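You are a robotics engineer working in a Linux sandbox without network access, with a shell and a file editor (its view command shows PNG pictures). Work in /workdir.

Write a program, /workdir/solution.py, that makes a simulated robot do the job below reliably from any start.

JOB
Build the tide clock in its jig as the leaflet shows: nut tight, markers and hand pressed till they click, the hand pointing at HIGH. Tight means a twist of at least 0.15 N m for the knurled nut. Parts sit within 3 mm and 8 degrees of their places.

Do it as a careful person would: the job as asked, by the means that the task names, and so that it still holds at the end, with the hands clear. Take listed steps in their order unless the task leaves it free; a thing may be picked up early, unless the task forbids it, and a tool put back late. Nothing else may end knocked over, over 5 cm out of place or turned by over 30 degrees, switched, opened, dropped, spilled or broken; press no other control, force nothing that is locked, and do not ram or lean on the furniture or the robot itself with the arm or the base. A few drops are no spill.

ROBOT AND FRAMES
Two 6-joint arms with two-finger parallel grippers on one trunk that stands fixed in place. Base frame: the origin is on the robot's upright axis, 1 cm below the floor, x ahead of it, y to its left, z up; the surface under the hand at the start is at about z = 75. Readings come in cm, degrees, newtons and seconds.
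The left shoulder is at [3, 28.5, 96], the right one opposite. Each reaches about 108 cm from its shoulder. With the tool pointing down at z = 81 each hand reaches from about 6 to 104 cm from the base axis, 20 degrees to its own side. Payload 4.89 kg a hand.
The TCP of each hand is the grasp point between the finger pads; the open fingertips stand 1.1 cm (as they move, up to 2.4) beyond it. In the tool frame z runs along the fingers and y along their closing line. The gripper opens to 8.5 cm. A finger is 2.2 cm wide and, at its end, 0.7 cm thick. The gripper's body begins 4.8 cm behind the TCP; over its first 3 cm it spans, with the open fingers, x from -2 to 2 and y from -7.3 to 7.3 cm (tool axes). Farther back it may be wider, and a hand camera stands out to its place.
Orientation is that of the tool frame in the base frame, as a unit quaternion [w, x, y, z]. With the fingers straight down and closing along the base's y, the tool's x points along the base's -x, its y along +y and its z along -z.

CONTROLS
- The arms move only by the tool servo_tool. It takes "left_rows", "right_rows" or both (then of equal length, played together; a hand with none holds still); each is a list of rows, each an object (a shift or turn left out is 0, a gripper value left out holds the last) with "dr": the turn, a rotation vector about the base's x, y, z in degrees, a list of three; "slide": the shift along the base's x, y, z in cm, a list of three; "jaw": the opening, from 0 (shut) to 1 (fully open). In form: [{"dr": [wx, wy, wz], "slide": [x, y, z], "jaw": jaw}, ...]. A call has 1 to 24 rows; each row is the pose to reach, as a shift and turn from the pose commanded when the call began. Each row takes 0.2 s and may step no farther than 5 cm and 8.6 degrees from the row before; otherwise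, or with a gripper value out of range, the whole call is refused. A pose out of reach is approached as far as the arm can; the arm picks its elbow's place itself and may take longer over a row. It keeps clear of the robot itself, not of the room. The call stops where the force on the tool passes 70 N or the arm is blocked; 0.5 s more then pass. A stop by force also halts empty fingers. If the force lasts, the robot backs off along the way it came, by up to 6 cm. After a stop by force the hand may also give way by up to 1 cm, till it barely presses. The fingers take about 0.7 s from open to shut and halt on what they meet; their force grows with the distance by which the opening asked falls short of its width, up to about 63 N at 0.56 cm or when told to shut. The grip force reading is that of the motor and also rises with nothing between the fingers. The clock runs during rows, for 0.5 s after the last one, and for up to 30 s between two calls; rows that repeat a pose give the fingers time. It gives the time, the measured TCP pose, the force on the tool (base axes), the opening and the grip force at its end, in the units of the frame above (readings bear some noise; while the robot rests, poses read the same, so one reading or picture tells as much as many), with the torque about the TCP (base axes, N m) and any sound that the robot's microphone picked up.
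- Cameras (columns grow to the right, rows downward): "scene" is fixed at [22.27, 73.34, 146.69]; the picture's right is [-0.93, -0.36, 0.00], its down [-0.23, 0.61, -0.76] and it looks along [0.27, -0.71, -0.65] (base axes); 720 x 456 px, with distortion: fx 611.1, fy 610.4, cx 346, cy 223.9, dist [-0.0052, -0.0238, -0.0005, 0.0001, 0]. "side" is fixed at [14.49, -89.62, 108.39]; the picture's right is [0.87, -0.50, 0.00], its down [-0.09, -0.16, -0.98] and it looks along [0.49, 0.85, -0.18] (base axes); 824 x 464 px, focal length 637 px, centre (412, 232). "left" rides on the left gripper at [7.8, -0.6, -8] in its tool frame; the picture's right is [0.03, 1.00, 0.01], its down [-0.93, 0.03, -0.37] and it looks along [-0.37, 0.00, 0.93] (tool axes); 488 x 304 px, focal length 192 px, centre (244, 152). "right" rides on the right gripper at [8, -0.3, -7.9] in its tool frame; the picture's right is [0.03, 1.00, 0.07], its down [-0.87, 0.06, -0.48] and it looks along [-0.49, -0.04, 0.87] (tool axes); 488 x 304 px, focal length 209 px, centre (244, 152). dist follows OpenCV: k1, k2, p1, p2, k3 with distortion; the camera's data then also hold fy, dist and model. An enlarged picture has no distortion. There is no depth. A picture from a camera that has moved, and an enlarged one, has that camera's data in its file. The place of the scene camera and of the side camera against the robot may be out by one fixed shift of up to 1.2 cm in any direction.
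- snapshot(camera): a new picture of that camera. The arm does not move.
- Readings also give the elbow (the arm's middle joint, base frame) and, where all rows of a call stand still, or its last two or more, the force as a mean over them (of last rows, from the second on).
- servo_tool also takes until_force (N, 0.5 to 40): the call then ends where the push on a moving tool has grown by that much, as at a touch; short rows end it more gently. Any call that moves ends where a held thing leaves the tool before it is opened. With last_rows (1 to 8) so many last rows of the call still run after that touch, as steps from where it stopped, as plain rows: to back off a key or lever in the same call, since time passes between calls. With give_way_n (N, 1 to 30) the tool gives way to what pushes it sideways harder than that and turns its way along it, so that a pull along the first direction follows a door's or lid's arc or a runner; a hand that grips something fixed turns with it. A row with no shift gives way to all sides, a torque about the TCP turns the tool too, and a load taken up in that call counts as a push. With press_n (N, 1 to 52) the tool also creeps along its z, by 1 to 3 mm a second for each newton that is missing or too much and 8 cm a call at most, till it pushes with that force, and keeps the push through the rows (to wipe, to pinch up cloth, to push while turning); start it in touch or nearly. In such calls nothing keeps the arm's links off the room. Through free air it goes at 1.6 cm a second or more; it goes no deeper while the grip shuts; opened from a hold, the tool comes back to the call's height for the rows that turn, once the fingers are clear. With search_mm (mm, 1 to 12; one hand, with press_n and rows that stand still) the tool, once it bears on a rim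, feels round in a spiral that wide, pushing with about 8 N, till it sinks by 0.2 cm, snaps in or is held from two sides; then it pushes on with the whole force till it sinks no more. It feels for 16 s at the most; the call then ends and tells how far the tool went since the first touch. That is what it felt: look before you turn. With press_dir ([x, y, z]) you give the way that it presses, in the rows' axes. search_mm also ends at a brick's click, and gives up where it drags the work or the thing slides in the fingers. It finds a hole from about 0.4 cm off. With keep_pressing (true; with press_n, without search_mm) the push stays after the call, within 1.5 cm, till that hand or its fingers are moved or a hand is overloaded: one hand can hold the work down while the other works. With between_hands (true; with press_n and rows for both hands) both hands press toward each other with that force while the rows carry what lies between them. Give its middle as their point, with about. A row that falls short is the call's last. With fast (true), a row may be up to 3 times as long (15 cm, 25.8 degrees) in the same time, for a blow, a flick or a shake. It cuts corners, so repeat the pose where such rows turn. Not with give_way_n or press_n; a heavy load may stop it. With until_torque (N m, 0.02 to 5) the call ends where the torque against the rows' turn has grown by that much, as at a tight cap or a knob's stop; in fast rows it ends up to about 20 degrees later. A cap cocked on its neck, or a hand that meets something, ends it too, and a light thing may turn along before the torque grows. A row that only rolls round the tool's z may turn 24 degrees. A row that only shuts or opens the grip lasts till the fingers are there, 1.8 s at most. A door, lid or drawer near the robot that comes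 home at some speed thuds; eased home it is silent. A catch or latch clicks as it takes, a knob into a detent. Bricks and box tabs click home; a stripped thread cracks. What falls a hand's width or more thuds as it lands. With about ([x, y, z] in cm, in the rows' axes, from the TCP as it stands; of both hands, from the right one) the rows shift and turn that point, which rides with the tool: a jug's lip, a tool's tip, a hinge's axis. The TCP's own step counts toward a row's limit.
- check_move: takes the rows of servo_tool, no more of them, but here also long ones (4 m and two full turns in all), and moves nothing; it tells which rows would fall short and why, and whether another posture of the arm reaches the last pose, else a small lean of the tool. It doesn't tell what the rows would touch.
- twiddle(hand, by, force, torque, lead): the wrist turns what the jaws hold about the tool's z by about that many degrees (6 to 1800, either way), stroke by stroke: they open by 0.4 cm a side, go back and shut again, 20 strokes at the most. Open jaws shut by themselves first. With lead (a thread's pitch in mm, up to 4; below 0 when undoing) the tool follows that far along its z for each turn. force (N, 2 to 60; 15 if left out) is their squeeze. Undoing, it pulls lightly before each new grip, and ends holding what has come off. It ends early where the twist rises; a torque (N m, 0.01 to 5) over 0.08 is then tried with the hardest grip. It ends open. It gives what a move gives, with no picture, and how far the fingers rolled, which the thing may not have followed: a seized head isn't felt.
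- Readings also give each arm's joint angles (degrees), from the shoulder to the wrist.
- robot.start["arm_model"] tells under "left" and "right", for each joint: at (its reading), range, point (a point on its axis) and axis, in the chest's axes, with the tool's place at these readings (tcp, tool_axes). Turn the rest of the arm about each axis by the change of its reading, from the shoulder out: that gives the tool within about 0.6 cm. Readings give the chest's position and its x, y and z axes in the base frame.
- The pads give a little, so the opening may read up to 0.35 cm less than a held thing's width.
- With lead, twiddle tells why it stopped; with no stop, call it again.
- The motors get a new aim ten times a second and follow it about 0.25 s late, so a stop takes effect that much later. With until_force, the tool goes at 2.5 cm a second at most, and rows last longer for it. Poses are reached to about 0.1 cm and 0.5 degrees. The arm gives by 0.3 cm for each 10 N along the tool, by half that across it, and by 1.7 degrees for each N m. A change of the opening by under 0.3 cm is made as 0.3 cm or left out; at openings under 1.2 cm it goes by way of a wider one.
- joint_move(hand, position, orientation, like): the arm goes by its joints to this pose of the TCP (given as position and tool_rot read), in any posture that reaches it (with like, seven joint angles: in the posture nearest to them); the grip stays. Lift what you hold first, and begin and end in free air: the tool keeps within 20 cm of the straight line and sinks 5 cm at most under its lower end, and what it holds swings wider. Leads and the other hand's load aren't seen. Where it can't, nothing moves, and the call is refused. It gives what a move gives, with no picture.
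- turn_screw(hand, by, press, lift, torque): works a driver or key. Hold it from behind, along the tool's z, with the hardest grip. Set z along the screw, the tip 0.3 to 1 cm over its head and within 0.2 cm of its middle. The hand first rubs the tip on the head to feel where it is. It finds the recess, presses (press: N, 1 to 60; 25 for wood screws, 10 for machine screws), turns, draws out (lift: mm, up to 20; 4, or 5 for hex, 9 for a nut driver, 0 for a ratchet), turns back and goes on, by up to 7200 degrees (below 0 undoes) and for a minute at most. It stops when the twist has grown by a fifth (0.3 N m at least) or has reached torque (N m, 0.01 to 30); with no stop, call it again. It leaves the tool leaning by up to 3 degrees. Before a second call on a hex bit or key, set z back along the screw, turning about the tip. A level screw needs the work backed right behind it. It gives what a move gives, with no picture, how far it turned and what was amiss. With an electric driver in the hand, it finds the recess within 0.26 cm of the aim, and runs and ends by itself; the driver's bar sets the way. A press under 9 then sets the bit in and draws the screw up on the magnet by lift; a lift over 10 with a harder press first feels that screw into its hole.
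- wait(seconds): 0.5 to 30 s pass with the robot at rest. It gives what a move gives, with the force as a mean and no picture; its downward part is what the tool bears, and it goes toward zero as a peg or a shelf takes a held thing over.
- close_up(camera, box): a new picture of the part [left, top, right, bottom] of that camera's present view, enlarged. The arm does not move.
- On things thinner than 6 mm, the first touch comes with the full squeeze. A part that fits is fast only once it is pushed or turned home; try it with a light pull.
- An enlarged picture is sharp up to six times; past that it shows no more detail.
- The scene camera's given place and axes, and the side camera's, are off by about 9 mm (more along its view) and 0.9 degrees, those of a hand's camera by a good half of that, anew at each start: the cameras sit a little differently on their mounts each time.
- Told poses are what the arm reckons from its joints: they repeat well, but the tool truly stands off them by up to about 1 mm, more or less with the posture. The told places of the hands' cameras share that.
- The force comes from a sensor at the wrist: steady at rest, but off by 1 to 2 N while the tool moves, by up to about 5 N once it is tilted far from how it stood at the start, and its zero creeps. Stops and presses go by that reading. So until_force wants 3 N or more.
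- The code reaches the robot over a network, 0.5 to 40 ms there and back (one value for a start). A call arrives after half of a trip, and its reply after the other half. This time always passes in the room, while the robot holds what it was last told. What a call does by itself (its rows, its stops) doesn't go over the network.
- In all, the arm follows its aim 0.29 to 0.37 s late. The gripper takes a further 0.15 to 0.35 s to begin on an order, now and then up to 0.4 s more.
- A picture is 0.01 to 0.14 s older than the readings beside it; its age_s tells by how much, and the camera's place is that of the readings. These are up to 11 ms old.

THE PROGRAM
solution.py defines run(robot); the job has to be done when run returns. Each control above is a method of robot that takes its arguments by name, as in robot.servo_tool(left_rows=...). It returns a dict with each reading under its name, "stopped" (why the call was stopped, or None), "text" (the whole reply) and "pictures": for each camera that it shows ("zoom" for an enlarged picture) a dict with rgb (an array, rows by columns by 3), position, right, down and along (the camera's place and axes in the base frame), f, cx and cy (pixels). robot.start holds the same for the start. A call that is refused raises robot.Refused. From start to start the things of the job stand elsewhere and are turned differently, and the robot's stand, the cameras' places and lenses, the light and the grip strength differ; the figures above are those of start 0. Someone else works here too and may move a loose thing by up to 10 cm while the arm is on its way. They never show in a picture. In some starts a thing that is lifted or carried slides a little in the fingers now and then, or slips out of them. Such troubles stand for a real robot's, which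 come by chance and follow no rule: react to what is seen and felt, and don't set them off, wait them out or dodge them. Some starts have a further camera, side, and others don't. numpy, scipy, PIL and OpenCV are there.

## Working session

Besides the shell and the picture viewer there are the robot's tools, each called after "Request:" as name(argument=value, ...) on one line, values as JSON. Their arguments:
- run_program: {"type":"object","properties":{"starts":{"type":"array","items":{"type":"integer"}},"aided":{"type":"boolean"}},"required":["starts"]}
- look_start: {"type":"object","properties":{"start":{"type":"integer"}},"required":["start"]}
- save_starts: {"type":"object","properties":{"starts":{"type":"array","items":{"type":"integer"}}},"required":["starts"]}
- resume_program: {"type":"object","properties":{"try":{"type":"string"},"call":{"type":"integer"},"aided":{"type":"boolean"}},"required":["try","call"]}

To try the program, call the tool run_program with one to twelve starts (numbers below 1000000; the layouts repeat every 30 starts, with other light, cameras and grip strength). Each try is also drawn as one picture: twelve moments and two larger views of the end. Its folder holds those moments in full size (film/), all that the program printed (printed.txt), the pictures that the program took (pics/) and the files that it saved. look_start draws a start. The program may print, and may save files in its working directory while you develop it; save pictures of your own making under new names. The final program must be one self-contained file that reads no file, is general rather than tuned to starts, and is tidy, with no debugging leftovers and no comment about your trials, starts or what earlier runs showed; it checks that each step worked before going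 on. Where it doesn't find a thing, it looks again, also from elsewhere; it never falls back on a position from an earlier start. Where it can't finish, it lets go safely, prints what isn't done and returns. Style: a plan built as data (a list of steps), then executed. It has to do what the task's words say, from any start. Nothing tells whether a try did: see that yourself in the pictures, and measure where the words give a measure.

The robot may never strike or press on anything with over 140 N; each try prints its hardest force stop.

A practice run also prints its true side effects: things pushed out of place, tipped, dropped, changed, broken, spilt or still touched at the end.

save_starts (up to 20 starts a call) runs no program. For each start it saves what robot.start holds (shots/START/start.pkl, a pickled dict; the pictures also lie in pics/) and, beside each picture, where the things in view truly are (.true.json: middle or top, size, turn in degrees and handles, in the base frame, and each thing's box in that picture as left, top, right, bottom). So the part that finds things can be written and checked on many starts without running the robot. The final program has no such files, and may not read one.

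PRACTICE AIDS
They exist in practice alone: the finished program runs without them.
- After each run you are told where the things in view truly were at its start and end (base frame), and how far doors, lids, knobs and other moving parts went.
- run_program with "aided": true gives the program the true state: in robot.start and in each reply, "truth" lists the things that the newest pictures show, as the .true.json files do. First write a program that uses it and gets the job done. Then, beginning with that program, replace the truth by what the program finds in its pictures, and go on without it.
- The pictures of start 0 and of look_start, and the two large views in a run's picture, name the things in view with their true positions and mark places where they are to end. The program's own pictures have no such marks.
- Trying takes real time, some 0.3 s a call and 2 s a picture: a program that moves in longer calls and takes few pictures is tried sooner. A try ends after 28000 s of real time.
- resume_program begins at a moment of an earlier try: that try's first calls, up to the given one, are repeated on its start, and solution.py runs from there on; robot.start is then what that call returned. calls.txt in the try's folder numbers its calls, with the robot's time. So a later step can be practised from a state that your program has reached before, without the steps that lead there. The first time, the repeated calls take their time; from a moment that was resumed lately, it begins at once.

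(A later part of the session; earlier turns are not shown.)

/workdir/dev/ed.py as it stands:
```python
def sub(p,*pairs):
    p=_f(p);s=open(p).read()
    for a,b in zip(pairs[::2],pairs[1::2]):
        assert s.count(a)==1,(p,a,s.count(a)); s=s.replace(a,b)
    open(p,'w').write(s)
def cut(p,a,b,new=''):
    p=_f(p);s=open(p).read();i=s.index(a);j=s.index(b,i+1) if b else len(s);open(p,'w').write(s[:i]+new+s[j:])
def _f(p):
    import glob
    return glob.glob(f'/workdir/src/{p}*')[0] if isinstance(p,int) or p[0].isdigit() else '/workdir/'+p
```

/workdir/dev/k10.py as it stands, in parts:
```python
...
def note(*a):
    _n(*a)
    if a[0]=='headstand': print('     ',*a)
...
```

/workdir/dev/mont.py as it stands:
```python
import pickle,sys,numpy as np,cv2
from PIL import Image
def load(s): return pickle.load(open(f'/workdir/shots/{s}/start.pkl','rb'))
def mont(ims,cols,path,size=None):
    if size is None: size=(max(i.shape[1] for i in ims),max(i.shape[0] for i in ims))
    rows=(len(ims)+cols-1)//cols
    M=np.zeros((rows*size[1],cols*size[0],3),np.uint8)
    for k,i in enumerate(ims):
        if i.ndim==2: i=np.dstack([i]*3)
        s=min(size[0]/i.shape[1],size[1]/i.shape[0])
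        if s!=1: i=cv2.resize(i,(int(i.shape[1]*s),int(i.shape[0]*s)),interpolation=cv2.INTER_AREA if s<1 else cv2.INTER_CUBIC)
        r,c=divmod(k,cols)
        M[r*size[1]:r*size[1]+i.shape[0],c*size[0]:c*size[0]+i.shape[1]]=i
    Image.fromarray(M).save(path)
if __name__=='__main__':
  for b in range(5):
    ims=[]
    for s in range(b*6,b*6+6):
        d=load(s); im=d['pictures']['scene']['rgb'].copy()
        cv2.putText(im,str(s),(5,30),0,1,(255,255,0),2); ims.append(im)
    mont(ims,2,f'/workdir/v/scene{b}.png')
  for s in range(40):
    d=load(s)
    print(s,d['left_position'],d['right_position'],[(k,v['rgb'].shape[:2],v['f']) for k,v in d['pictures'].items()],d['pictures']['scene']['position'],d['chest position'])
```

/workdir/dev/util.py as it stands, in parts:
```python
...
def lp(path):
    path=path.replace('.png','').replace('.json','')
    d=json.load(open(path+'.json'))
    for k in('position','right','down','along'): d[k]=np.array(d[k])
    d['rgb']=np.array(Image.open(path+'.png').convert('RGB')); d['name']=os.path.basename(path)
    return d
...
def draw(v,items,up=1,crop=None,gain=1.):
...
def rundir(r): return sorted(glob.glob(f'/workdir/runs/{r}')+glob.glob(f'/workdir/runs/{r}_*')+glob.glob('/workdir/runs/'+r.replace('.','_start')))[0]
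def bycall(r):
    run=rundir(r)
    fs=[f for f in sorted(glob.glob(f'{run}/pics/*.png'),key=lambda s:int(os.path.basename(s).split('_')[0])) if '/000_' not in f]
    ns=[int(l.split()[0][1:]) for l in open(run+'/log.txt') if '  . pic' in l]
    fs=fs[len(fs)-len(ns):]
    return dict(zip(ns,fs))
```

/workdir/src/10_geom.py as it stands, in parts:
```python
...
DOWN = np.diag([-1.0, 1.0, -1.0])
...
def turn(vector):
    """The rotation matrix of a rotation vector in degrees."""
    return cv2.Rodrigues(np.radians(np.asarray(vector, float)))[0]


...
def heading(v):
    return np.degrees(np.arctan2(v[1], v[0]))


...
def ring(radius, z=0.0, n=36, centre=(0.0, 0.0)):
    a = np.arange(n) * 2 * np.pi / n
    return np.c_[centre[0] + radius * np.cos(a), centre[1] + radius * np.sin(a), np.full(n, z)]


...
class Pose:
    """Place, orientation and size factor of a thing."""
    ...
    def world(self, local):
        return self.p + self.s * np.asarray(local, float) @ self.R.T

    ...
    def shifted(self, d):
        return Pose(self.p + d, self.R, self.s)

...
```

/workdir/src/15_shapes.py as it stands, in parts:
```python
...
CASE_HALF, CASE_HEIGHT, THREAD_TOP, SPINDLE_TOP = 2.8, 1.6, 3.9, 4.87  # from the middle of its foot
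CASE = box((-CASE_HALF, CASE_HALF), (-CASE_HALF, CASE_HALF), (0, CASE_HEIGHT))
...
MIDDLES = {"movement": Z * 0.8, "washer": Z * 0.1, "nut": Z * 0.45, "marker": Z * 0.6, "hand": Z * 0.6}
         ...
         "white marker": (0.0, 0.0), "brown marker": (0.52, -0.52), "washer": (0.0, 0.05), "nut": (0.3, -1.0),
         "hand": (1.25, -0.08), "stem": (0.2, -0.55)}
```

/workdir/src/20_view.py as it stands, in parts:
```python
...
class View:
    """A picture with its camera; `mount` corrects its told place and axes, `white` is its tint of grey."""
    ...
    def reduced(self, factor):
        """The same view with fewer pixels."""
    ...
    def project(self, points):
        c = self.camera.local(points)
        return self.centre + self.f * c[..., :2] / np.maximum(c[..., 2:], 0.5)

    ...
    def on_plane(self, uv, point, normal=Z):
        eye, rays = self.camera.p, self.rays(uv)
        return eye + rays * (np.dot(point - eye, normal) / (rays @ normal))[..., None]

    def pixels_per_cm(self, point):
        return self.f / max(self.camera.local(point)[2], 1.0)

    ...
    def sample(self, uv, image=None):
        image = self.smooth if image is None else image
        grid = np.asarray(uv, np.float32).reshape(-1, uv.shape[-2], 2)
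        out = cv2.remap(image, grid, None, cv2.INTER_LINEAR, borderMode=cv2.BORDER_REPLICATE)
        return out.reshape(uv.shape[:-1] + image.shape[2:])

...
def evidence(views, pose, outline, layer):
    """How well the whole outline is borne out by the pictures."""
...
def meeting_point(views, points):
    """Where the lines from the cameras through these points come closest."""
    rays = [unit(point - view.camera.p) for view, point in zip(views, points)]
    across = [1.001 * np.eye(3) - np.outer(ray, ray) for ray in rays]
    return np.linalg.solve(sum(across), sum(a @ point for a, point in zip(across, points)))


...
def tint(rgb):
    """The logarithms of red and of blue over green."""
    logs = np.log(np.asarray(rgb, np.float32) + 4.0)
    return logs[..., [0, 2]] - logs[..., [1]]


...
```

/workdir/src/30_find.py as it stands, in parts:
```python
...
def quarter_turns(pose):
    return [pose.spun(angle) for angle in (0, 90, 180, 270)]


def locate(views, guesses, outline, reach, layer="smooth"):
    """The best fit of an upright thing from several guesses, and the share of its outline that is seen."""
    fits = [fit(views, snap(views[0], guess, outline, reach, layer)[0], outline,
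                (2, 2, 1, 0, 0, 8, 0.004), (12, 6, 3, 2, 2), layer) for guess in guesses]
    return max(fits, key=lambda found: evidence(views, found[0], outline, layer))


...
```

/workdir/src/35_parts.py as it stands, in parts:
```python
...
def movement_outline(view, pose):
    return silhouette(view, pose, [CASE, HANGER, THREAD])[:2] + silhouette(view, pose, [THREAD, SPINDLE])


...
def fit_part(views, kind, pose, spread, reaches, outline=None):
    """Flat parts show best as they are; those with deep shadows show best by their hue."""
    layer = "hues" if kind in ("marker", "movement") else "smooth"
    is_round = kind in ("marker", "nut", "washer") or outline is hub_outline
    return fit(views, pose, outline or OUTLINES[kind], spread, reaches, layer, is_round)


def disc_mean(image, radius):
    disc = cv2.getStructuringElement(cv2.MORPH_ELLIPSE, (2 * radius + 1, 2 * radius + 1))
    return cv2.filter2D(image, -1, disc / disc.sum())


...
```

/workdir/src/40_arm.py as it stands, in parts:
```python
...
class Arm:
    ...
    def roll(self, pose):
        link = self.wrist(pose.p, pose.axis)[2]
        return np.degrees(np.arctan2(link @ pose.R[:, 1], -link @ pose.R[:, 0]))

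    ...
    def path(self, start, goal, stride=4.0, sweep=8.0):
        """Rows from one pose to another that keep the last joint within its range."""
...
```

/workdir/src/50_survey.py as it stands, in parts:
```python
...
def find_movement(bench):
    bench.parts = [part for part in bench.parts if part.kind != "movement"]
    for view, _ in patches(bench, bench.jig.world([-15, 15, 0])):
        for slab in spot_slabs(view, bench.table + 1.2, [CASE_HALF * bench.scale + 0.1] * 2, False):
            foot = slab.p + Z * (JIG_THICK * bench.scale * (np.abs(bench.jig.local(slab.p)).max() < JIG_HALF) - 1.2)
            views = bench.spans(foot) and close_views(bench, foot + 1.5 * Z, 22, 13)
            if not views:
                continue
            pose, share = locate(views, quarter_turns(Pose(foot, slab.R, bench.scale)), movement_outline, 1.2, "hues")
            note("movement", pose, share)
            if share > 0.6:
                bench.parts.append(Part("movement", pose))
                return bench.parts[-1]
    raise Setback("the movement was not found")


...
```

View /workdir/v/m.png

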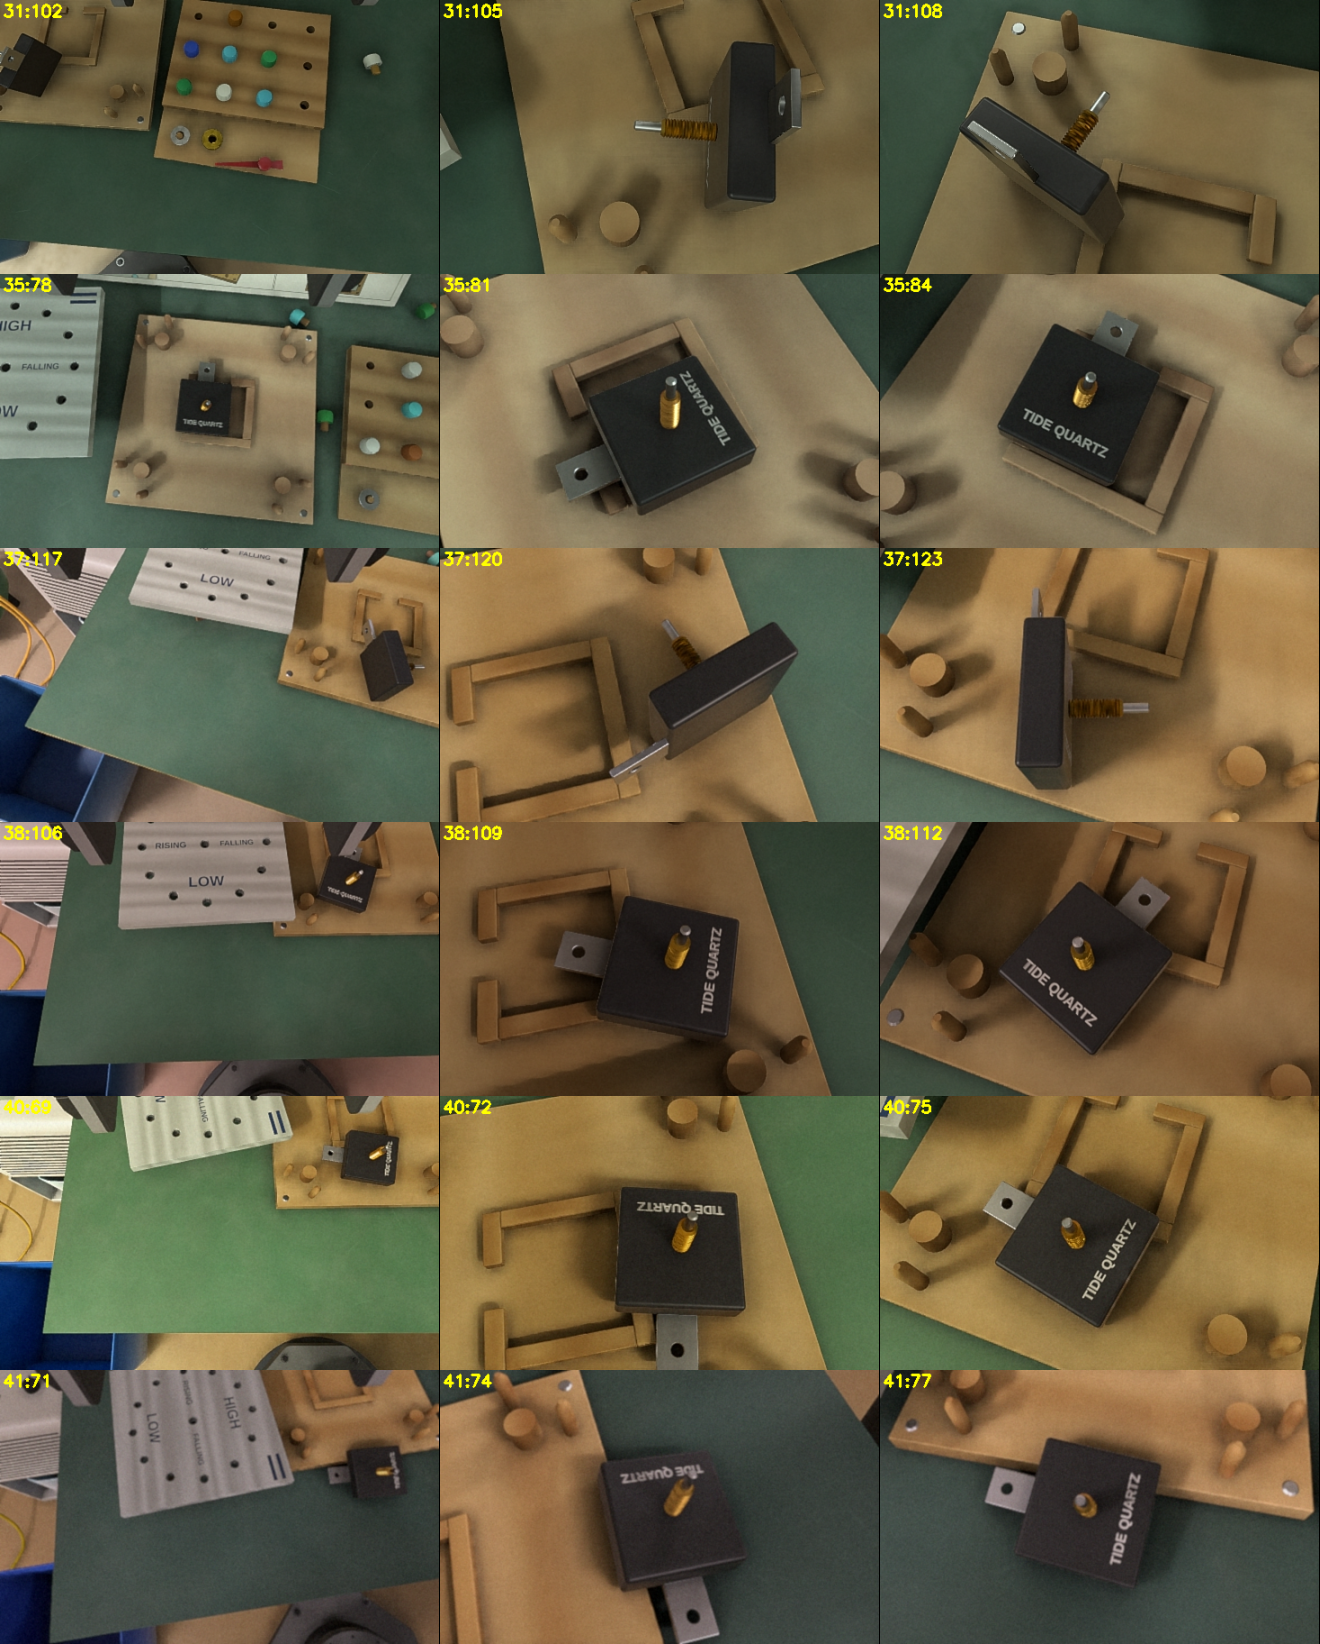

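```bash
cd /workdir; cat > dev/mv.py <<'E'
"sets of close views of the movement from logs"
import re,glob,sys;sys.path.insert(0,'/workdir/dev')
from util import *
G={'note':lambda *a:None}
exec(''.join(open(f).read() for f in sorted(glob.glob('/workdir/src/*.py'))),G);globals().update({k:v for k,v in G.items() if k[0]!='_'})
Pose.__repr__=lambda s:f"<{s.p} "+(f"axis{heading(s.axis):.0f}" if 12<s.tilt<168 else f"yaw{s.yaw:.1f}")+f" tilt{s.tilt:.1f}>"
np.set_printoptions(precision=2,suppress=True,linewidth=200)
arr=lambda s:np.array([float(x) for x in s.split()])
import pickle,io
def ck(run,tag):
    class U(pickle.Unpickler):
        def persistent_load(s,k): return None if k=='robot' else G[k]
    return U(open(glob.glob(f'{rundir(run)}/ck_*_{tag}.pkl')[0],'rb')).load()['bench']
def cases(run,limit=99):
    b=ck(run,0);B=bycall(run);out=[];cal={}
    for l in open(rundir(run)+'/log.txt'):
        m=re.match(r'#(\d+) calibrated (\w+) \d+ \[(.*?)\].*\[(.*?)\]$',l)
        if m: cal[m[2]]=(arr(m[3]),arr(m[4]))
        m=re.match(r'#(\d+)   . pic (\w+)',l)
        if m: side=m[2]
        m=re.match(r'#(\d+) movement <\[(.*?)\] (?:yaw|axis)(\S+) tilt\S+> (\S+)',l)
        if m and len(out)<limit:
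            ks=[k for k in B if k<=int(m[1])][-2:]
            out.append((int(m[1]),[View(lp(B[k]),*cal[side]) for k in ks],Pose(arr(m[2]),turn(Z*float(m[3])),b.scale),float(m[4])))
    return b,out
E
cat > /tmp/s.py <<'E'
import sys;sys.path.insert(0,'/workdir/dev')
from mv import *
for r in sorted(glob.glob('/workdir/runs/0[23][569]_*')):
    r=os.path.basename(r)
    if r[:3] not in('025','029','036','039'): continue
    try: b,cs=cases(r,1)
    except Exception as e: print(r,e);continue
    n,vs,p,sh=cs[0];v=vs[0]
    def st(pts):
        c=v.sample(v.project(p.world(pts)));return np.median(tint(c)-v.white,0),np.median(c.mean(-1)).round(),(tint(c).std(0))
    print(r,sh,*st(ring(1.5,1.6)),'|',*st(ring(4.8,0))[:2])
E
python /tmp/s.py
```

```text
025_start43 Can't get attribute 'Refused' on <module '__main__' from '/tmp/s.py'>
025_start44 Can't get attribute 'Refused' on <module '__main__' from '/tmp/s.py'>
025_start51 Can't get attribute 'Refused' on <module '__main__' from '/tmp/s.py'>
025_start52 Can't get attribute 'Refused' on <module '__main__' from '/tmp/s.py'>
025_start53 Can't get attribute 'Refused' on <module '__main__' from '/tmp/s.py'>
025_start54 Can't get attribute 'Refused' on <module '__main__' from '/tmp/s.py'>
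025_start55 Can't get attribute 'Refused' on <module '__main__' from '/tmp/s.py'>
025_start56 Can't get attribute 'Refused' on <module '__main__' from '/tmp/s.py'>
025_start57 Can't get attribute 'Refused' on <module '__main__' from '/tmp/s.py'>
025_start58 Can't get attribute 'Refused' on <module '__main__' from '/tmp/s.py'>
025_start59 Can't get attribute 'Refused' on <module '__main__' from '/tmp/s.py'>
029_start60 Can't get attribute 'Refused' on <module '__main__' from '/tmp/s.py'>
029_start62 Can't get attribute 'Refused' on <module '__main__' from '/tmp/s.py'>
029_start63 Can't get attribute 'Refused' on <module '__main__' from '/tmp/s.py'>
029_start64 Can't get attribute 'Refused' on <module '__main__' from '/tmp/s.py'>
029_start67 Can't get attribute 'Refused' on <module '__main__' from '/tmp/s.py'>
029_start68 Can't get attribute 'Refused' on <module '__main__' from '/tmp/s.py'>
029_start69 Can't get attribute 'Refused' on <module '__main__' from '/tmp/s.py'>
029_start70 Can't get attribute 'Refused' on <module '__main__' from '/tmp/s.py'>
029_start86 Can't get attribute 'Refused' on <module '__main__' from '/tmp/s.py'>
029_start87 Can't get attribute 'Refused' on <module '__main__' from '/tmp/s.py'>
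036_start71 Can't get attribute 'Refused' on <module '__main__' from '/tmp/s.py'>
036_start72 Can't get attribute 'Refused' on <module '__main__' from '/tmp/s.py'>
036_start73 Can't get attribute 'Refused' on <module '__main__' from '/tmp/s.py'>
036_start74 Can't get attribute 'Refused' on <module '__main__' from '/tmp/s.py'>
036_start75 Can't get attribute 'Refused' on <module '__main__' from '/tmp/s.py'>
036_start76 Can't get attribute 'Refused' on <module '__main__' from '/tmp/s.py'>
036_start77 Can't get attribute 'Refused' on <module '__main__' from '/tmp/s.py'>
036_start78 Can't get attribute 'Refused' on <module '__main__' from '/tmp/s.py'>
036_start79 Can't get attribute 'Refused' on <module '__main__' from '/tmp/s.py'>
036_start80 Can't get attribute 'Refused' on <module '__main__' from '/tmp/s.py'>
036_start81 Can't get attribute 'Refused' on <module '__main__' from '/tmp/s.py'>
036_start82 Can't get attribute 'Refused' on <module '__main__' from '/tmp/s.py'>
039_start78 Can't get attribute 'Refused' on <module '__main__' from '/tmp/s.py'>
039_start83 Can't get attribute 'Refused' on <module '__main__' from '/tmp/s.py'>
039_start84 Can't get attribute 'Refused' on <module '__main__' from '/tmp/s.py'>
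039_start85 Can't get attribute 'Refused' on <module '__main__' from '/tmp/s.py'>
039_start88 Can't get attribute 'Refused' on <module '__main__' from '/tmp/s.py'>
039_start89 Can't get attribute 'Refused' on <module '__main__' from '/tmp/s.py'>
039_start90 Can't get attribute 'Refused' on <module '__main__' from '/tmp/s.py'>
039_start91 Can't get attribute 'Refused' on <module '__main__' from '/tmp/s.py'>
039_start92 Can't get attribute 'Refused' on <module '__main__' from '/tmp/s.py'>
039_start93 Can't get attribute 'Refused' on <module '__main__' from '/tmp/s.py'>
```

```bash
cd /workdir; sed -i "s/        def persistent_load(s,k): return None if k=='robot' else G\[k\]/&\n        def find_class(s,m,n): return Exception if n=='Refused' else super().find_class(m,n)/" dev/mv.py; python /tmp/s.py 2>&1 | cut -c5-
```

```text
start43 0.205 [ 0.05 -0.  ] 42.0 [0.05 0.1 ] | [ 0.07 -0.13] 65.0
start44 0.892 [0.04 0.05] 36.0 [0.02 0.03] | [-0.26 -0.09] 66.0
start51 0.895 [0.04 0.03] 35.0 [0.01 0.02] | [-0.26 -0.12] 59.0
start52 0.774 [0.04 0.04] 44.0 [0.02 0.02] | [-0.17 -0.13] 87.0
start53 0.93 [ 0.04 -0.01] 44.0 [0.01 0.02] | [-0.16 -0.14] 88.0
start54 0.848 [0.03 0.03] 47.0 [0.01 0.02] | [-0.28 -0.12] 77.0
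start55 0.835 [0.05 0.02] 28.0 [0.02 0.03] | [-0.21 -0.23] 42.0
start56 0.884 [0.02 0.07] 45.0 [0.02 0.02] | [-0.19 -0.17] 95.0
start57 0.892 [0.06 0.04] 42.0 [0.01 0.02] | [-0.24 -0.09] 90.0
start58 0.907 [0.05 0.07] 35.0 [0.01 0.03] | [-0.25 -0.12] 70.0
start59 0.856 [0.03 0.02] 53.0 [0.02 0.02] | [-0.31 -0.11] 93.0
start60 0.778 [0.04 0.01] 56.0 [0.01 0.01] | [-0.23 -0.19] 104.0
start62 0.776 [0.02 0.03] 38.0 [0.01 0.01] | [-0.17 -0.09] 67.0
start63 0.786 [0.03 0.02] 35.0 [0.02 0.02] | [-0.17 -0.11] 73.0
start64 0.782 [0.06 0.03] 34.0 [0.02 0.03] | [-0.15  0.  ] 67.0
start67 0.793 [-0.01  0.08] 50.0 [0.01 0.03] | [-0.25 -0.12] 76.0
start68 0.701 [0.05 0.03] 31.0 [0.02 0.02] | [-0.22 -0.24] 49.0
start69 0.88 [0.05 0.06] 51.0 [0.01 0.02] | [-0.24 -0.07] 94.0
start70 0.856 [0.02 0.03] 43.0 [0.02 0.03] | [-0.22 -0.16] 82.0
start86 0.868 [-0.    0.08] 39.0 [0.02 0.01] | [-0.19 -0.12] 83.0
start87 0.76 [ 0.02 -0.  ] 33.0 [0.02 0.03] | [-0.17 -0.14] 74.0
start71 0.782 [0.04 0.02] 38.0 [0.01 0.03] | [-0.21 -0.17] 73.0
start72 0.887 [0.07 0.03] 57.0 [0.01 0.02] | [-0.19 -0.09] 76.0
start73 0.918 [0.06 0.01] 35.0 [0.01 0.02] | [-0.17 -0.05] 61.0
start74 0.854 [0.04 0.03] 50.0 [0.01 0.02] | [-0.17 -0.07] 82.0
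start75 0.827 [0.04 0.03] 47.0 [0.01 0.02] | [-0.19 -0.1 ] 92.0
start76 0.906 [0.05 0.01] 44.0 [0.01 0.02] | [-0.25 -0.18] 91.0
start77 0.855 [0.05 0.02] 52.0 [0.01 0.01] | [-0.18 -0.14] 82.0
start78 0.883 [0.04 0.07] 38.0 [0.03 0.02] | [-0.3  -0.22] 65.0
start79 0.893 [0.02 0.03] 65.0 [0.01 0.02] | [-0.23 -0.07] 82.0
start80 0.833 [0.05 0.06] 53.0 [0.01 0.02] | [-0.16 -0.11] 102.0
start81 0.91 [0.04 0.03] 43.0 [0.01 0.02] | [-0.17 -0.06] 82.0
start82 0.818 [0.03 0.07] 47.0 [0.02 0.04] | [-0.28 -0.13] 84.0
start78 0.888 [0.03 0.07] 38.0 [0.02 0.02] | [-0.29 -0.22] 65.0
start83 0.888 [0.05 0.04] 39.0 [0.01 0.02] | [-0.23 -0.24] 57.0
start84 0.852 [0.04 0.03] 46.0 [0.02 0.02] | [-0.2  -0.06] 72.0
start85 0.842 [ 0.02 -0.01] 41.0 [0.01 0.02] | [-0.25 -0.05] 59.0
start88 0.835 [0.06 0.08] 36.0 [0.02 0.03] | [-0.21 -0.04] 86.0
start89 0.871 [0.02 0.05] 40.0 [0.01 0.03] | [-0.25 -0.12] 92.0
start90 0.838 [0.04 0.05] 37.0 [0.02 0.03] | [-0.21 -0.22] 79.0
start91 0.808 [0.04 0.04] 49.0 [0.01 0.02] | [-0.29 -0.16] 78.0
start92 0.877 [0.04 0.01] 51.0 [0.01 0.03] | [-0.3  -0.15] 96.0
start93 0.654 [0.04 0.03] 45.0 [0.02 0.01] | [-0.15 -0.12] 85.0
```

```bash
cd /workdir/dev; cat > /tmp/e2.py <<'E'
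from ed import *
sub(35,'''def disc_mean(image, radius):''','''def case_patch(view, near):
    """The outline, in pixels, of the largest patch that is as black as the movement's case."""
    black = (norm(tint(view.smooth) - view.white - CASE_TINT, axis=-1) < 0.125) & (view.smooth.mean(-1) < 90)
    black = disc_mean(black.astype(np.float32), round(0.25 * view.pixels_per_cm(near))) > 0.5
    disc = cv2.getStructuringElement(cv2.MORPH_ELLIPSE, (2 * round(0.4 * view.pixels_per_cm(near)) + 1,) * 2)
    black = cv2.morphologyEx((black & (view.hidden == 0)).astype(np.uint8), cv2.MORPH_OPEN, disc)
    patches = cv2.findContours(black, cv2.RETR_EXTERNAL, cv2.CHAIN_APPROX_NONE)[0]
    return max(patches, key=cv2.contourArea)[:, 0] if patches else view.project(near[None])


def case_postures(views, near, scale):
    """The poses in which the movement's case would fill the black patches, however it has fallen."""
    patches, ways = [case_patch(view, near) for view in views], ring(1.0, 0, 24)[:, :2].T
    middle = meeting_point(views, [view.on_plane(cv2.minAreaRect(patch)[0], near)
                                   for view, patch in zip(views, patches)])
    turns = Rotation.random(12000, 0).as_matrix()
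    corners = middle + scale * (CASE - MIDDLES["movement"]) @ turns.transpose(0, 2, 1)
    misfit = sum(np.sqrt(np.abs((view.project(corners) @ ways).max(1) - (patch @ ways).max(0))).sum(1)
                 for view, patch in zip(views, patches))
    case = Pose(middle, turns[misfit.argmin()], scale)
    return [pose.shifted(pose.p - pose.world(MIDDLES["movement"]))
            for side in (case, Pose(middle, case.R @ DOWN, scale)) for pose in quarter_turns(side)]


def make_out_movement(views, guess):
    """The movement's pose near a level guess, and the share of its outline that is seen."""
    level = locate(views, quarter_turns(guess), movement_outline, 1.2, "hues")
    if level[1] > 0.8:
        return level
    fits = [fit_part(views, "movement", pose, (0.5, 0.5, 0.5, 8, 8, 8, 0), (12, 8, 4, 2, 2))
            for pose in [level[0]] + case_postures(views, guess.world(MIDDLES["movement"]), guess.s)]
    leaning = max(fits, key=lambda found: found[1] * evidence(views, found[0], movement_outline, "hues"))
    note("   level, leaning", level, leaning)
    return leaning if leaning[1] > level[1] + 0.03 else level


def disc_mean(image, radius):''')
sub(15,'''"stem": (0.2, -0.55)}
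''','''"stem": (0.2, -0.55)}
CASE_TINT = (0.04, 0.03)
''')
sub(50,'''locate(views, quarter_turns(Pose(foot, slab.R, bench.scale)), movement_outline, 1.2, "hues")''','''make_out_movement(views, Pose(foot, slab.R, bench.scale))''')
E
PYTHONPATH=. python /tmp/e2.py; cat > /tmp/s2.py <<'E'
import sys,time;sys.path.insert(0,'/workdir/dev')
from mv import *
ims=[]
for s in (31,33,34,35,36,37,38,40,41):
    b,cs=cases(f'040.{s}',5)
    for n,vs,p,sh in cs[1:]:
        t=time.time();q,s2=make_out_movement(vs,p)
        print(s,n,p,sh,'->',q,round(s2,3),round(time.time()-t,1))
        for v in vs:
            im=draw(v,[(q,movement_outline(v,q))])[::-1,::-1].copy()
            cv2.polylines(im,[case_patch(v,p.p).astype(np.int32)],True,(0,255,0),1);im=im[::-1,::-1].copy()
            cv2.putText(im,f'{s}:{n}',(3,18),0,.6,(255,255,0),2);ims.append(im)
mont(ims,6,'/workdir/v/m.png',size=(300,187))
E
python /tmp/s2.py
```

```text
31 108 <[56.49  1.86 76.36] yaw-16.6 tilt0.0> 0.122 -> <[54.01 -1.03 82.21] axis60 tilt93.2> 0.233 0.5
31 136 <[55.66  2.87 75.95] yaw-123.1 tilt0.0> 0.139 -> <[53.9  -1.17 82.03] axis53 tilt93.9> 0.204 0.5
31 164 <[55.68  2.85 75.94] yaw-122.9 tilt0.0> 0.123 -> <[53.83 -1.13 82.25] axis54 tilt93.8> 0.221 0.5
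31 192 <[56.46  2.02 75.63] yaw156.8 tilt0.0> 0.143 -> <[56.15  2.11 75.35] yaw154.1 tilt6.6> 0.254 0.5
33 80 <[62.25  3.37 74.5 ] yaw4.8 tilt0.0> 0.735 -> <[62.25  3.37 74.5 ] yaw4.8 tilt0.0> 0.735 0.5
34 78 <[59.82 -0.51 75.75] yaw-0.3 tilt0.0> 0.78 -> <[59.82 -0.51 75.74] yaw-0.3 tilt0.0> 0.774 0.5
35 75 <[46.52 -6.53 75.76] yaw-61.6 tilt0.0> 0.197 -> <[46.92 -6.   76.88] axis-61 tilt20.1> 0.334 0.5
35 84 <[46.76 -6.22 76.36] yaw-1.9 tilt0.0> 0.565 -> <[46.89 -6.1  76.45] yaw-1.9 tilt9.1> 0.721 0.5
35 93 <[45.04  0.63 75.55] yaw-93.1 tilt0.0> 0.165 -> <[47.4  -6.3  75.69] axis-102 tilt19.9> 0.457 0.5
35 99 <[50.72  1.68 76.07] yaw-85.8 tilt0.0> 0.146 -> <[48.48 -3.97 78.99] axis-96 tilt45.6> 0.263 0.5
36 75 <[34.78 15.79 74.79] yaw111.2 tilt0.0> 0.773 -> <[34.78 15.8  74.74] yaw111.2 tilt1.3> 0.806 0.5
37 75 <[52.02  7.97 74.04] yaw-157.6 tilt0.0> 0.248 -> <[50.92  7.53 74.03] yaw-67.7 tilt0.0> 0.267 0.5
37 123 <[52.6  10.49 74.38] yaw-156.0 tilt0.0> 0.212 -> <[49.79 11.84 80.02] axis-63 tilt94.9> 0.272 0.5
37 151 <[53.3   9.02 74.32] yaw-60.4 tilt0.0> 0.151 -> <[53.68  9.01 73.95] yaw-157.3 tilt7.0> 0.255 0.5
37 179 <[51.98  7.97 74.19] yaw-157.5 tilt0.0> 0.257 -> <[51.99  7.96 74.17] yaw-157.4 tilt0.0> 0.263 0.5
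38 112 <[49.37 -3.42 75.04] yaw-22.4 tilt0.0> 0.568 -> <[49.51 -3.43 74.91] yaw-22.8 tilt9.0> 0.783 0.5
38 121 <[49.34 -3.41 75.01] yaw-22.5 tilt0.0> 0.501 -> <[49.52 -3.44 74.87] yaw-22.7 tilt8.4> 0.778 0.5
38 130 <[49.19 -3.38 74.87] yaw-120.7 tilt0.0> 0.238 -> <[49.54 -3.43 74.93] yaw-22.9 tilt8.7> 0.785 0.5
38 161 <[49.43 -3.55 74.97] yaw-21.8 tilt0.0> 0.608 -> <[49.51 -3.49 74.95] yaw-23.6 tilt8.2> 0.678 0.5
40 75 <[55.13  8.37 75.57] yaw75.8 tilt0.0> 0.543 -> <[55.24  8.37 75.43] yaw76.5 tilt7.1> 0.806 0.5
40 84 <[55.12  8.37 75.59] yaw75.4 tilt0.0> 0.615 -> <[55.26  8.34 75.47] yaw76.6 tilt8.7> 0.785 0.5
41 77 <[41.19 15.11 75.61] yaw91.0 tilt0.0> 0.532 -> <[41.29 15.17 75.53] yaw91.5 tilt10.9> 0.668 0.5
41 119 <[41.27 15.16 75.52] yaw92.0 tilt0.0> 0.577 -> <[41.38 15.18 75.6 ] axis-173 tilt15.1> 0.889 0.5
41 136 <[41.2  15.18 75.56] yaw91.0 tilt0.0> 0.59 -> <[41.31 15.17 75.56] axis-167 tilt12.5> 0.709 0.5
41 153 <[41.24 15.14 75.5 ] yaw91.7 tilt0.0> 0.565 -> <[41.36 15.17 75.61] axis-173 tilt15.3> 0.884 0.5
```

View /workdir/v/m.png

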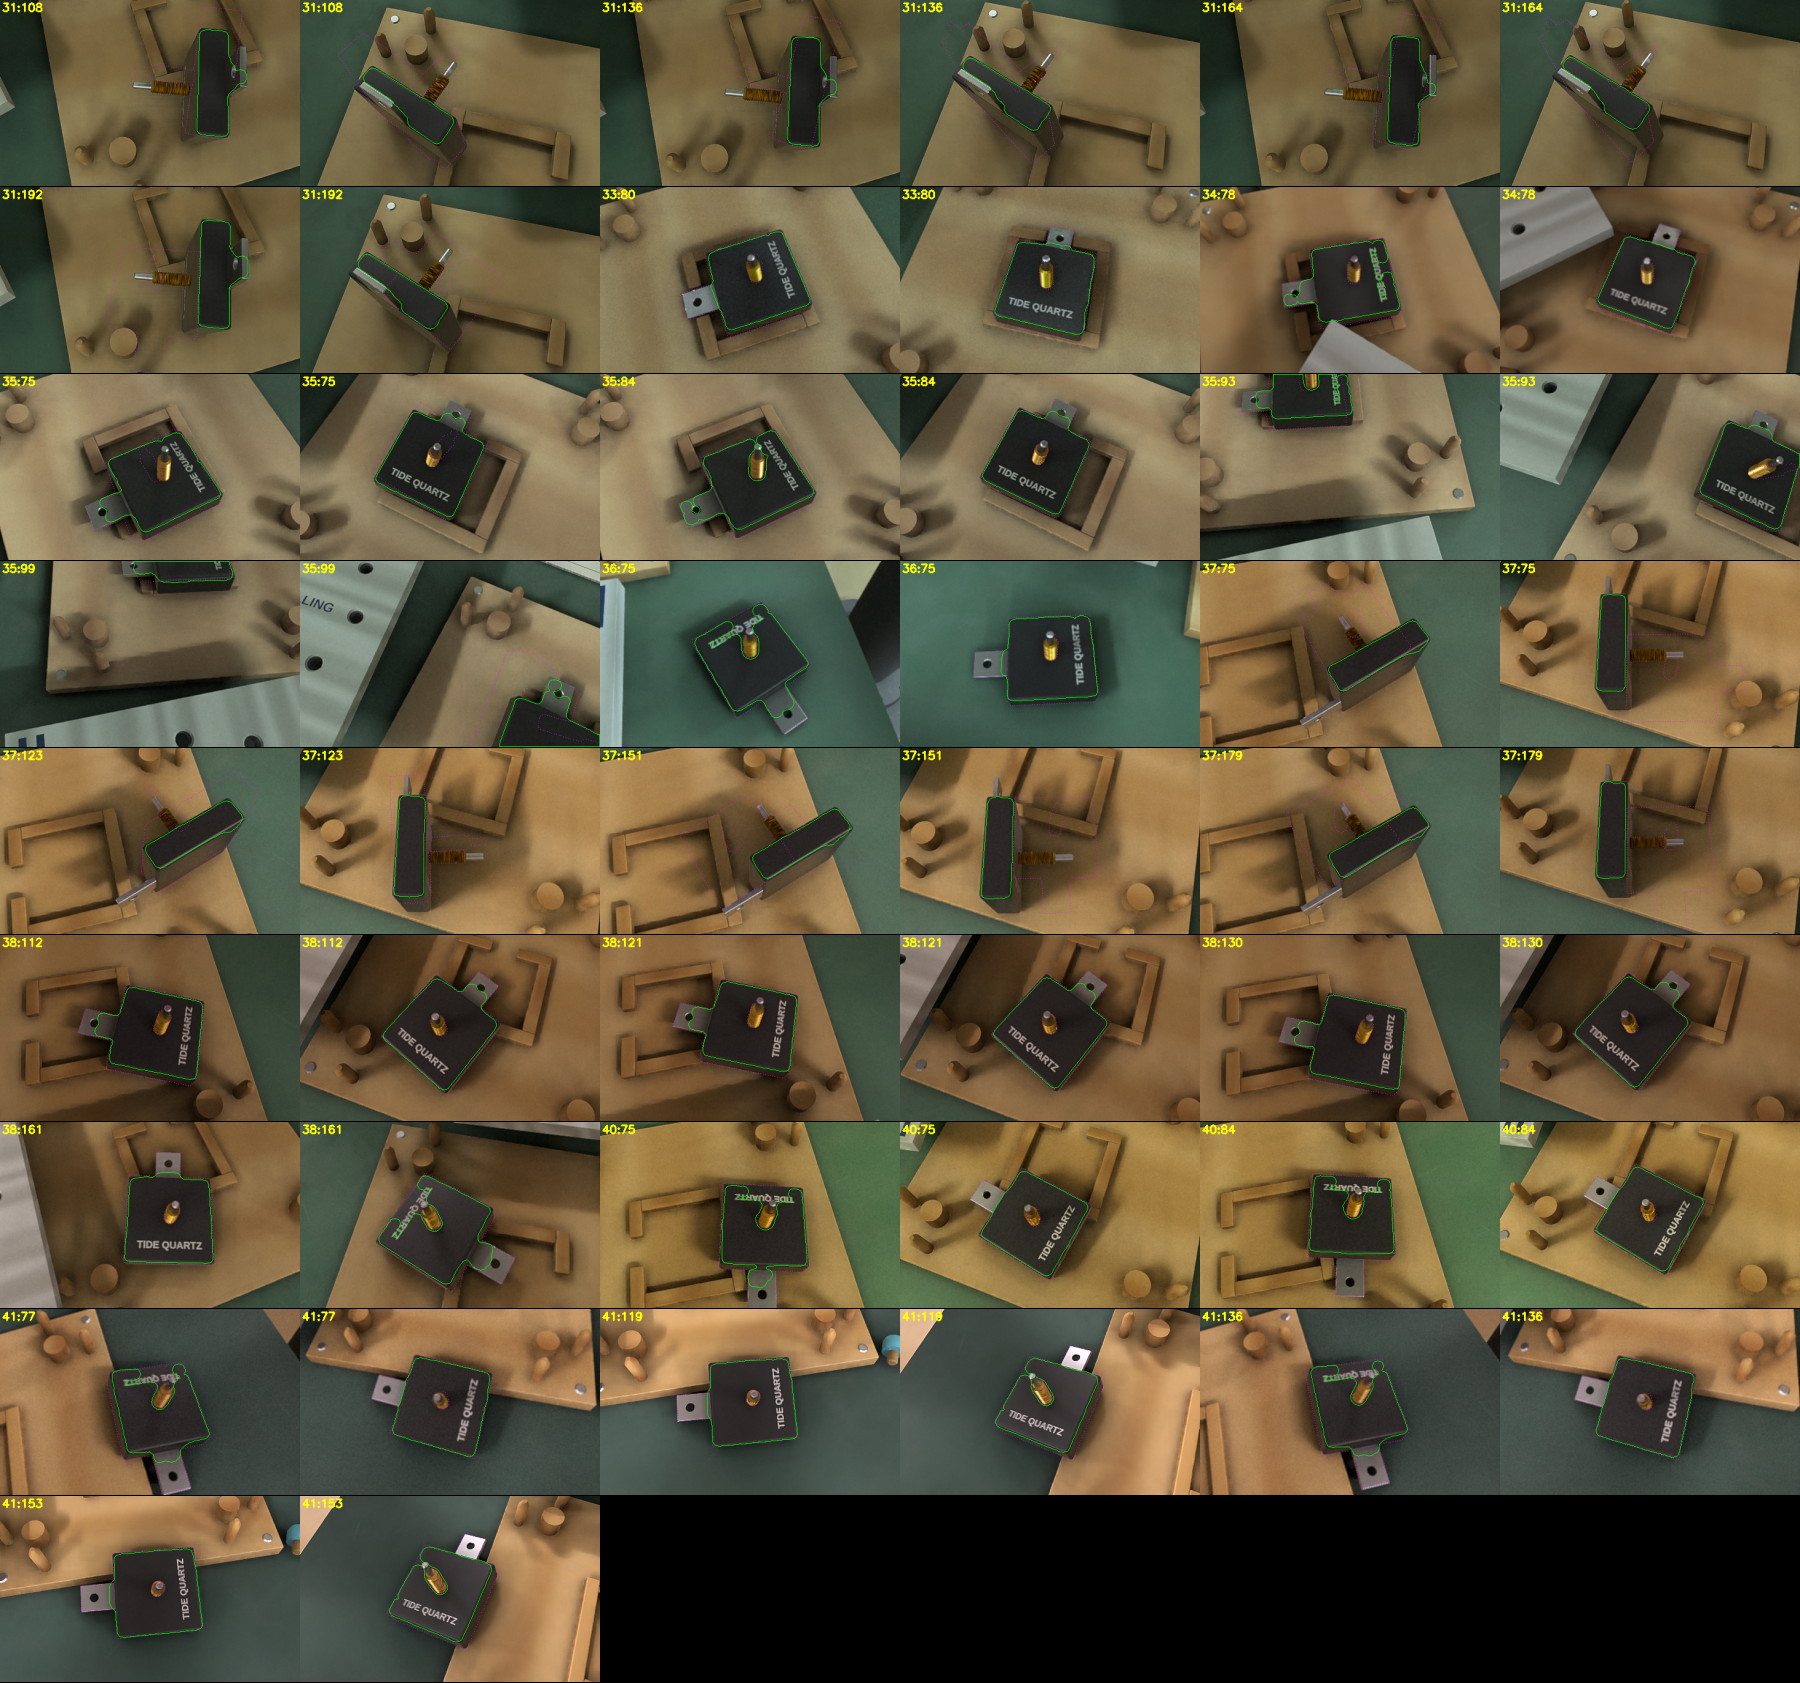

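```bash
cd /workdir/dev; cat > /tmp/e3.py <<'E'
from ed import *
cut(35,'def case_patch(view, near):','def disc_mean(image, radius):','''def black_patch(view, near):
    """The outline, in pixels, of the largest patch that is as black as an upper face of the movement's case."""
    black = (norm(tint(view.smooth) - view.white - CASE_TINT, axis=-1) < 0.125) & (view.smooth.mean(-1) < 90)
    black = disc_mean(black * np.float32(view.hidden == 0), round(0.4 * view.pixels_per_cm(near))) > 0.45
    patches = cv2.findContours(black.astype(np.uint8), cv2.RETR_EXTERNAL, cv2.CHAIN_APPROX_NONE)[0]
    return max(patches, key=cv2.contourArea)[:, 0] if patches else view.project(near[None])


def case_postures(views, near, scale):
    """The poses in which the movement may be lying, however it has fallen."""
    patches = [black_patch(view, near) for view in views]
    top = meeting_point(views, [view.on_plane(patch.mean(0), near) for view, patch in zip(views, patches)])
    rims = [view.on_plane(patch, top) @ [1, 1j, 0] for view, patch in zip(views, patches)]
    yaw = np.angle(sum(((rim - np.roll(rim, 20)) ** 4).sum() for rim in rims), True) / 4
    for side, tilt, spin in itertools.product(range(0, 360, 90), (8, 25, 50, 90, 131), range(0, 360, 90)):
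        R = turn(Z * (yaw + side)) @ turn(Y * tilt) @ turn(Z * spin)
        upper = MIDDLES["movement"] + R[2] / (2 * np.abs(R[2]) / np.ptp(CASE, axis=0)).sum()
        yield Pose(top - scale * R @ upper, R, scale)


def make_out_movement(views, guess):
    """The movement's pose near a level guess, and the share of its outline that is seen."""
    level = locate(views, quarter_turns(guess), movement_outline, 1.2, "hues")
    if level[1] > 0.8:
        return level
    coarse, spread = [view.reduced(2) for view in views], (0.5, 0.5, 0.5, 10, 10, 10, 0)
    fits = [fit_part(coarse, "movement", pose, spread, (10, 7, 5, 3, 2))
            for pose in (level[0], *case_postures(views, guess.world(CASE_HEIGHT * Z), guess.s))]
    pose, _ = max(fits, key=lambda found: found[1] * evidence(coarse, found[0], movement_outline, "hues"))
    leaning = fit_part(views, "movement", pose, spread, (8, 5, 3, 2))
    note("   level, leaning", level, leaning)
    return leaning if leaning[1] > level[1] + 0.05 else level


''')
E
PYTHONPATH=. python /tmp/e3.py; grep -n "def disc_mean" ../src/*.py; sed -i 's/case_patch/black_patch/' /tmp/s2.py; python /tmp/s2.py
```

```text
../src/35_parts.py:120:def disc_mean(image, radius):
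31 108 <[56.49  1.86 76.36] yaw-16.6 tilt0.0> 0.122 -> <[54.38 -1.18 79.36] axis66 tilt86.6> 0.549 2.3
31 136 <[55.66  2.87 75.95] yaw-123.1 tilt0.0> 0.139 -> <[54.39 -1.2  79.35] axis66 tilt87.3> 0.553 2.4
31 164 <[55.68  2.85 75.94] yaw-122.9 tilt0.0> 0.123 -> <[54.37 -1.18 79.38] axis65 tilt87.2> 0.55 2.4
31 192 <[56.46  2.02 75.63] yaw156.8 tilt0.0> 0.143 -> <[54.39 -1.17 79.36] axis66 tilt87.3> 0.562 2.4
33 80 <[62.25  3.37 74.5 ] yaw4.8 tilt0.0> 0.735 -> <[62.25  3.37 74.5 ] yaw4.8 tilt0.0> 0.735 2.4
34 78 <[59.82 -0.51 75.75] yaw-0.3 tilt0.0> 0.78 -> <[59.82 -0.51 75.74] yaw-0.3 tilt0.0> 0.774 2.3
35 75 <[46.52 -6.53 75.76] yaw-61.6 tilt0.0> 0.197 -> <[46.85 -6.1  76.33] yaw-2.0 tilt10.5> 0.735 2.3
35 84 <[46.76 -6.22 76.36] yaw-1.9 tilt0.0> 0.565 -> <[46.89 -6.09 76.47] yaw-2.0 tilt10.1> 0.717 2.4
35 93 <[45.04  0.63 75.55] yaw-93.1 tilt0.0> 0.165 -> <[46.87 -6.43 76.34] yaw-91.8 tilt5.5> 0.732 2.2
35 99 <[50.72  1.68 76.07] yaw-85.8 tilt0.0> 0.146 -> <[48.13 -5.46 78.79] axis-100 tilt124.1> 0.472 2.4
36 75 <[34.78 15.79 74.79] yaw111.2 tilt0.0> 0.773 -> <[34.78 15.79 74.77] yaw111.2 tilt0.0> 0.775 2.4
37 75 <[52.02  7.97 74.04] yaw-157.6 tilt0.0> 0.248 -> <[49.9  11.8  77.35] axis-67 tilt89.5> 0.559 2.4
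37 123 <[52.6  10.49 74.38] yaw-156.0 tilt0.0> 0.212 -> <[49.88 11.81 77.4 ] axis-67 tilt89.4> 0.554 2.4
37 151 <[53.3   9.02 74.32] yaw-60.4 tilt0.0> 0.151 -> <[49.85 11.8  77.41] axis-67 tilt89.5> 0.56 2.4
37 179 <[51.98  7.97 74.19] yaw-157.5 tilt0.0> 0.257 -> <[49.88 11.8  77.4 ] axis-67 tilt89.4> 0.519 2.4
38 112 <[49.37 -3.42 75.04] yaw-22.4 tilt0.0> 0.568 -> <[49.51 -3.43 74.92] yaw-22.8 tilt8.9> 0.772 2.4
38 121 <[49.34 -3.41 75.01] yaw-22.5 tilt0.0> 0.501 -> <[49.53 -3.44 74.86] yaw-22.7 tilt8.6> 0.802 2.4
38 130 <[49.19 -3.38 74.87] yaw-120.7 tilt0.0> 0.238 -> <[49.54 -3.43 74.94] yaw-23.0 tilt8.6> 0.793 2.4
38 161 <[49.43 -3.55 74.97] yaw-21.8 tilt0.0> 0.608 -> <[49.5  -3.5  74.95] yaw-23.5 tilt8.2> 0.668 2.4
40 75 <[55.13  8.37 75.57] yaw75.8 tilt0.0> 0.543 -> <[55.24  8.37 75.43] yaw76.4 tilt7.1> 0.814 2.4
40 84 <[55.12  8.37 75.59] yaw75.4 tilt0.0> 0.615 -> <[55.26  8.34 75.47] yaw76.7 tilt8.8> 0.779 2.4
41 77 <[41.19 15.11 75.61] yaw91.0 tilt0.0> 0.532 -> <[41.33 15.18 75.6 ] axis-171 tilt14.9> 0.668 2.3
41 119 <[41.27 15.16 75.52] yaw92.0 tilt0.0> 0.577 -> <[41.38 15.18 75.61] axis-173 tilt15.2> 0.881 2.3
41 136 <[41.2  15.18 75.56] yaw91.0 tilt0.0> 0.59 -> <[41.34 15.18 75.59] axis-172 tilt14.7> 0.707 2.3
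41 153 <[41.24 15.14 75.5 ] yaw91.7 tilt0.0> 0.565 -> <[41.37 15.18 75.54] axis-173 tilt15.0> 0.802 2.3
```

```bash
cd /workdir/dev; cat > /tmp/s3.py <<'E'
import sys,time;sys.path.insert(0,'/workdir/dev')
from mv import *
ims=[]
for s,k in ((31,1),(37,1),(35,3)):
    b,cs=cases(f'040.{s}',5)
    n,vs,p,sh=cs[k]
    q,s2=make_out_movement(vs,p);print(q,s2,b.scale)
    for v in vs:
        im=np.clip(v.rgb*1.4,0,255).astype(np.uint8);im=cv2.resize(im,None,fx=2,fy=2,interpolation=cv2.INTER_CUBIC)
        for loc,_ in movement_outline(v,q):
            if len(loc):
                for u in v.project(q.world(loc))*2+.5: cv2.circle(im,tuple(int(x) for x in u.round()),1,(0,255,255),-1)
        ims.append(im[::-1,::-1].copy())
mont(ims,2,'/workdir/v/m.png',size=(800,498))
E
python /tmp/s3.py
```

```text
<[54.38 -1.18 79.36] axis66 tilt86.6> 0.5491329479768786 1.071102761482681
<[49.9  11.8  77.35] axis-67 tilt89.5> 0.559228650137741 1.0640729060547316
<[46.87 -6.43 76.34] yaw-91.8 tilt5.5> 0.7322175732217573 1.03801177454029
```

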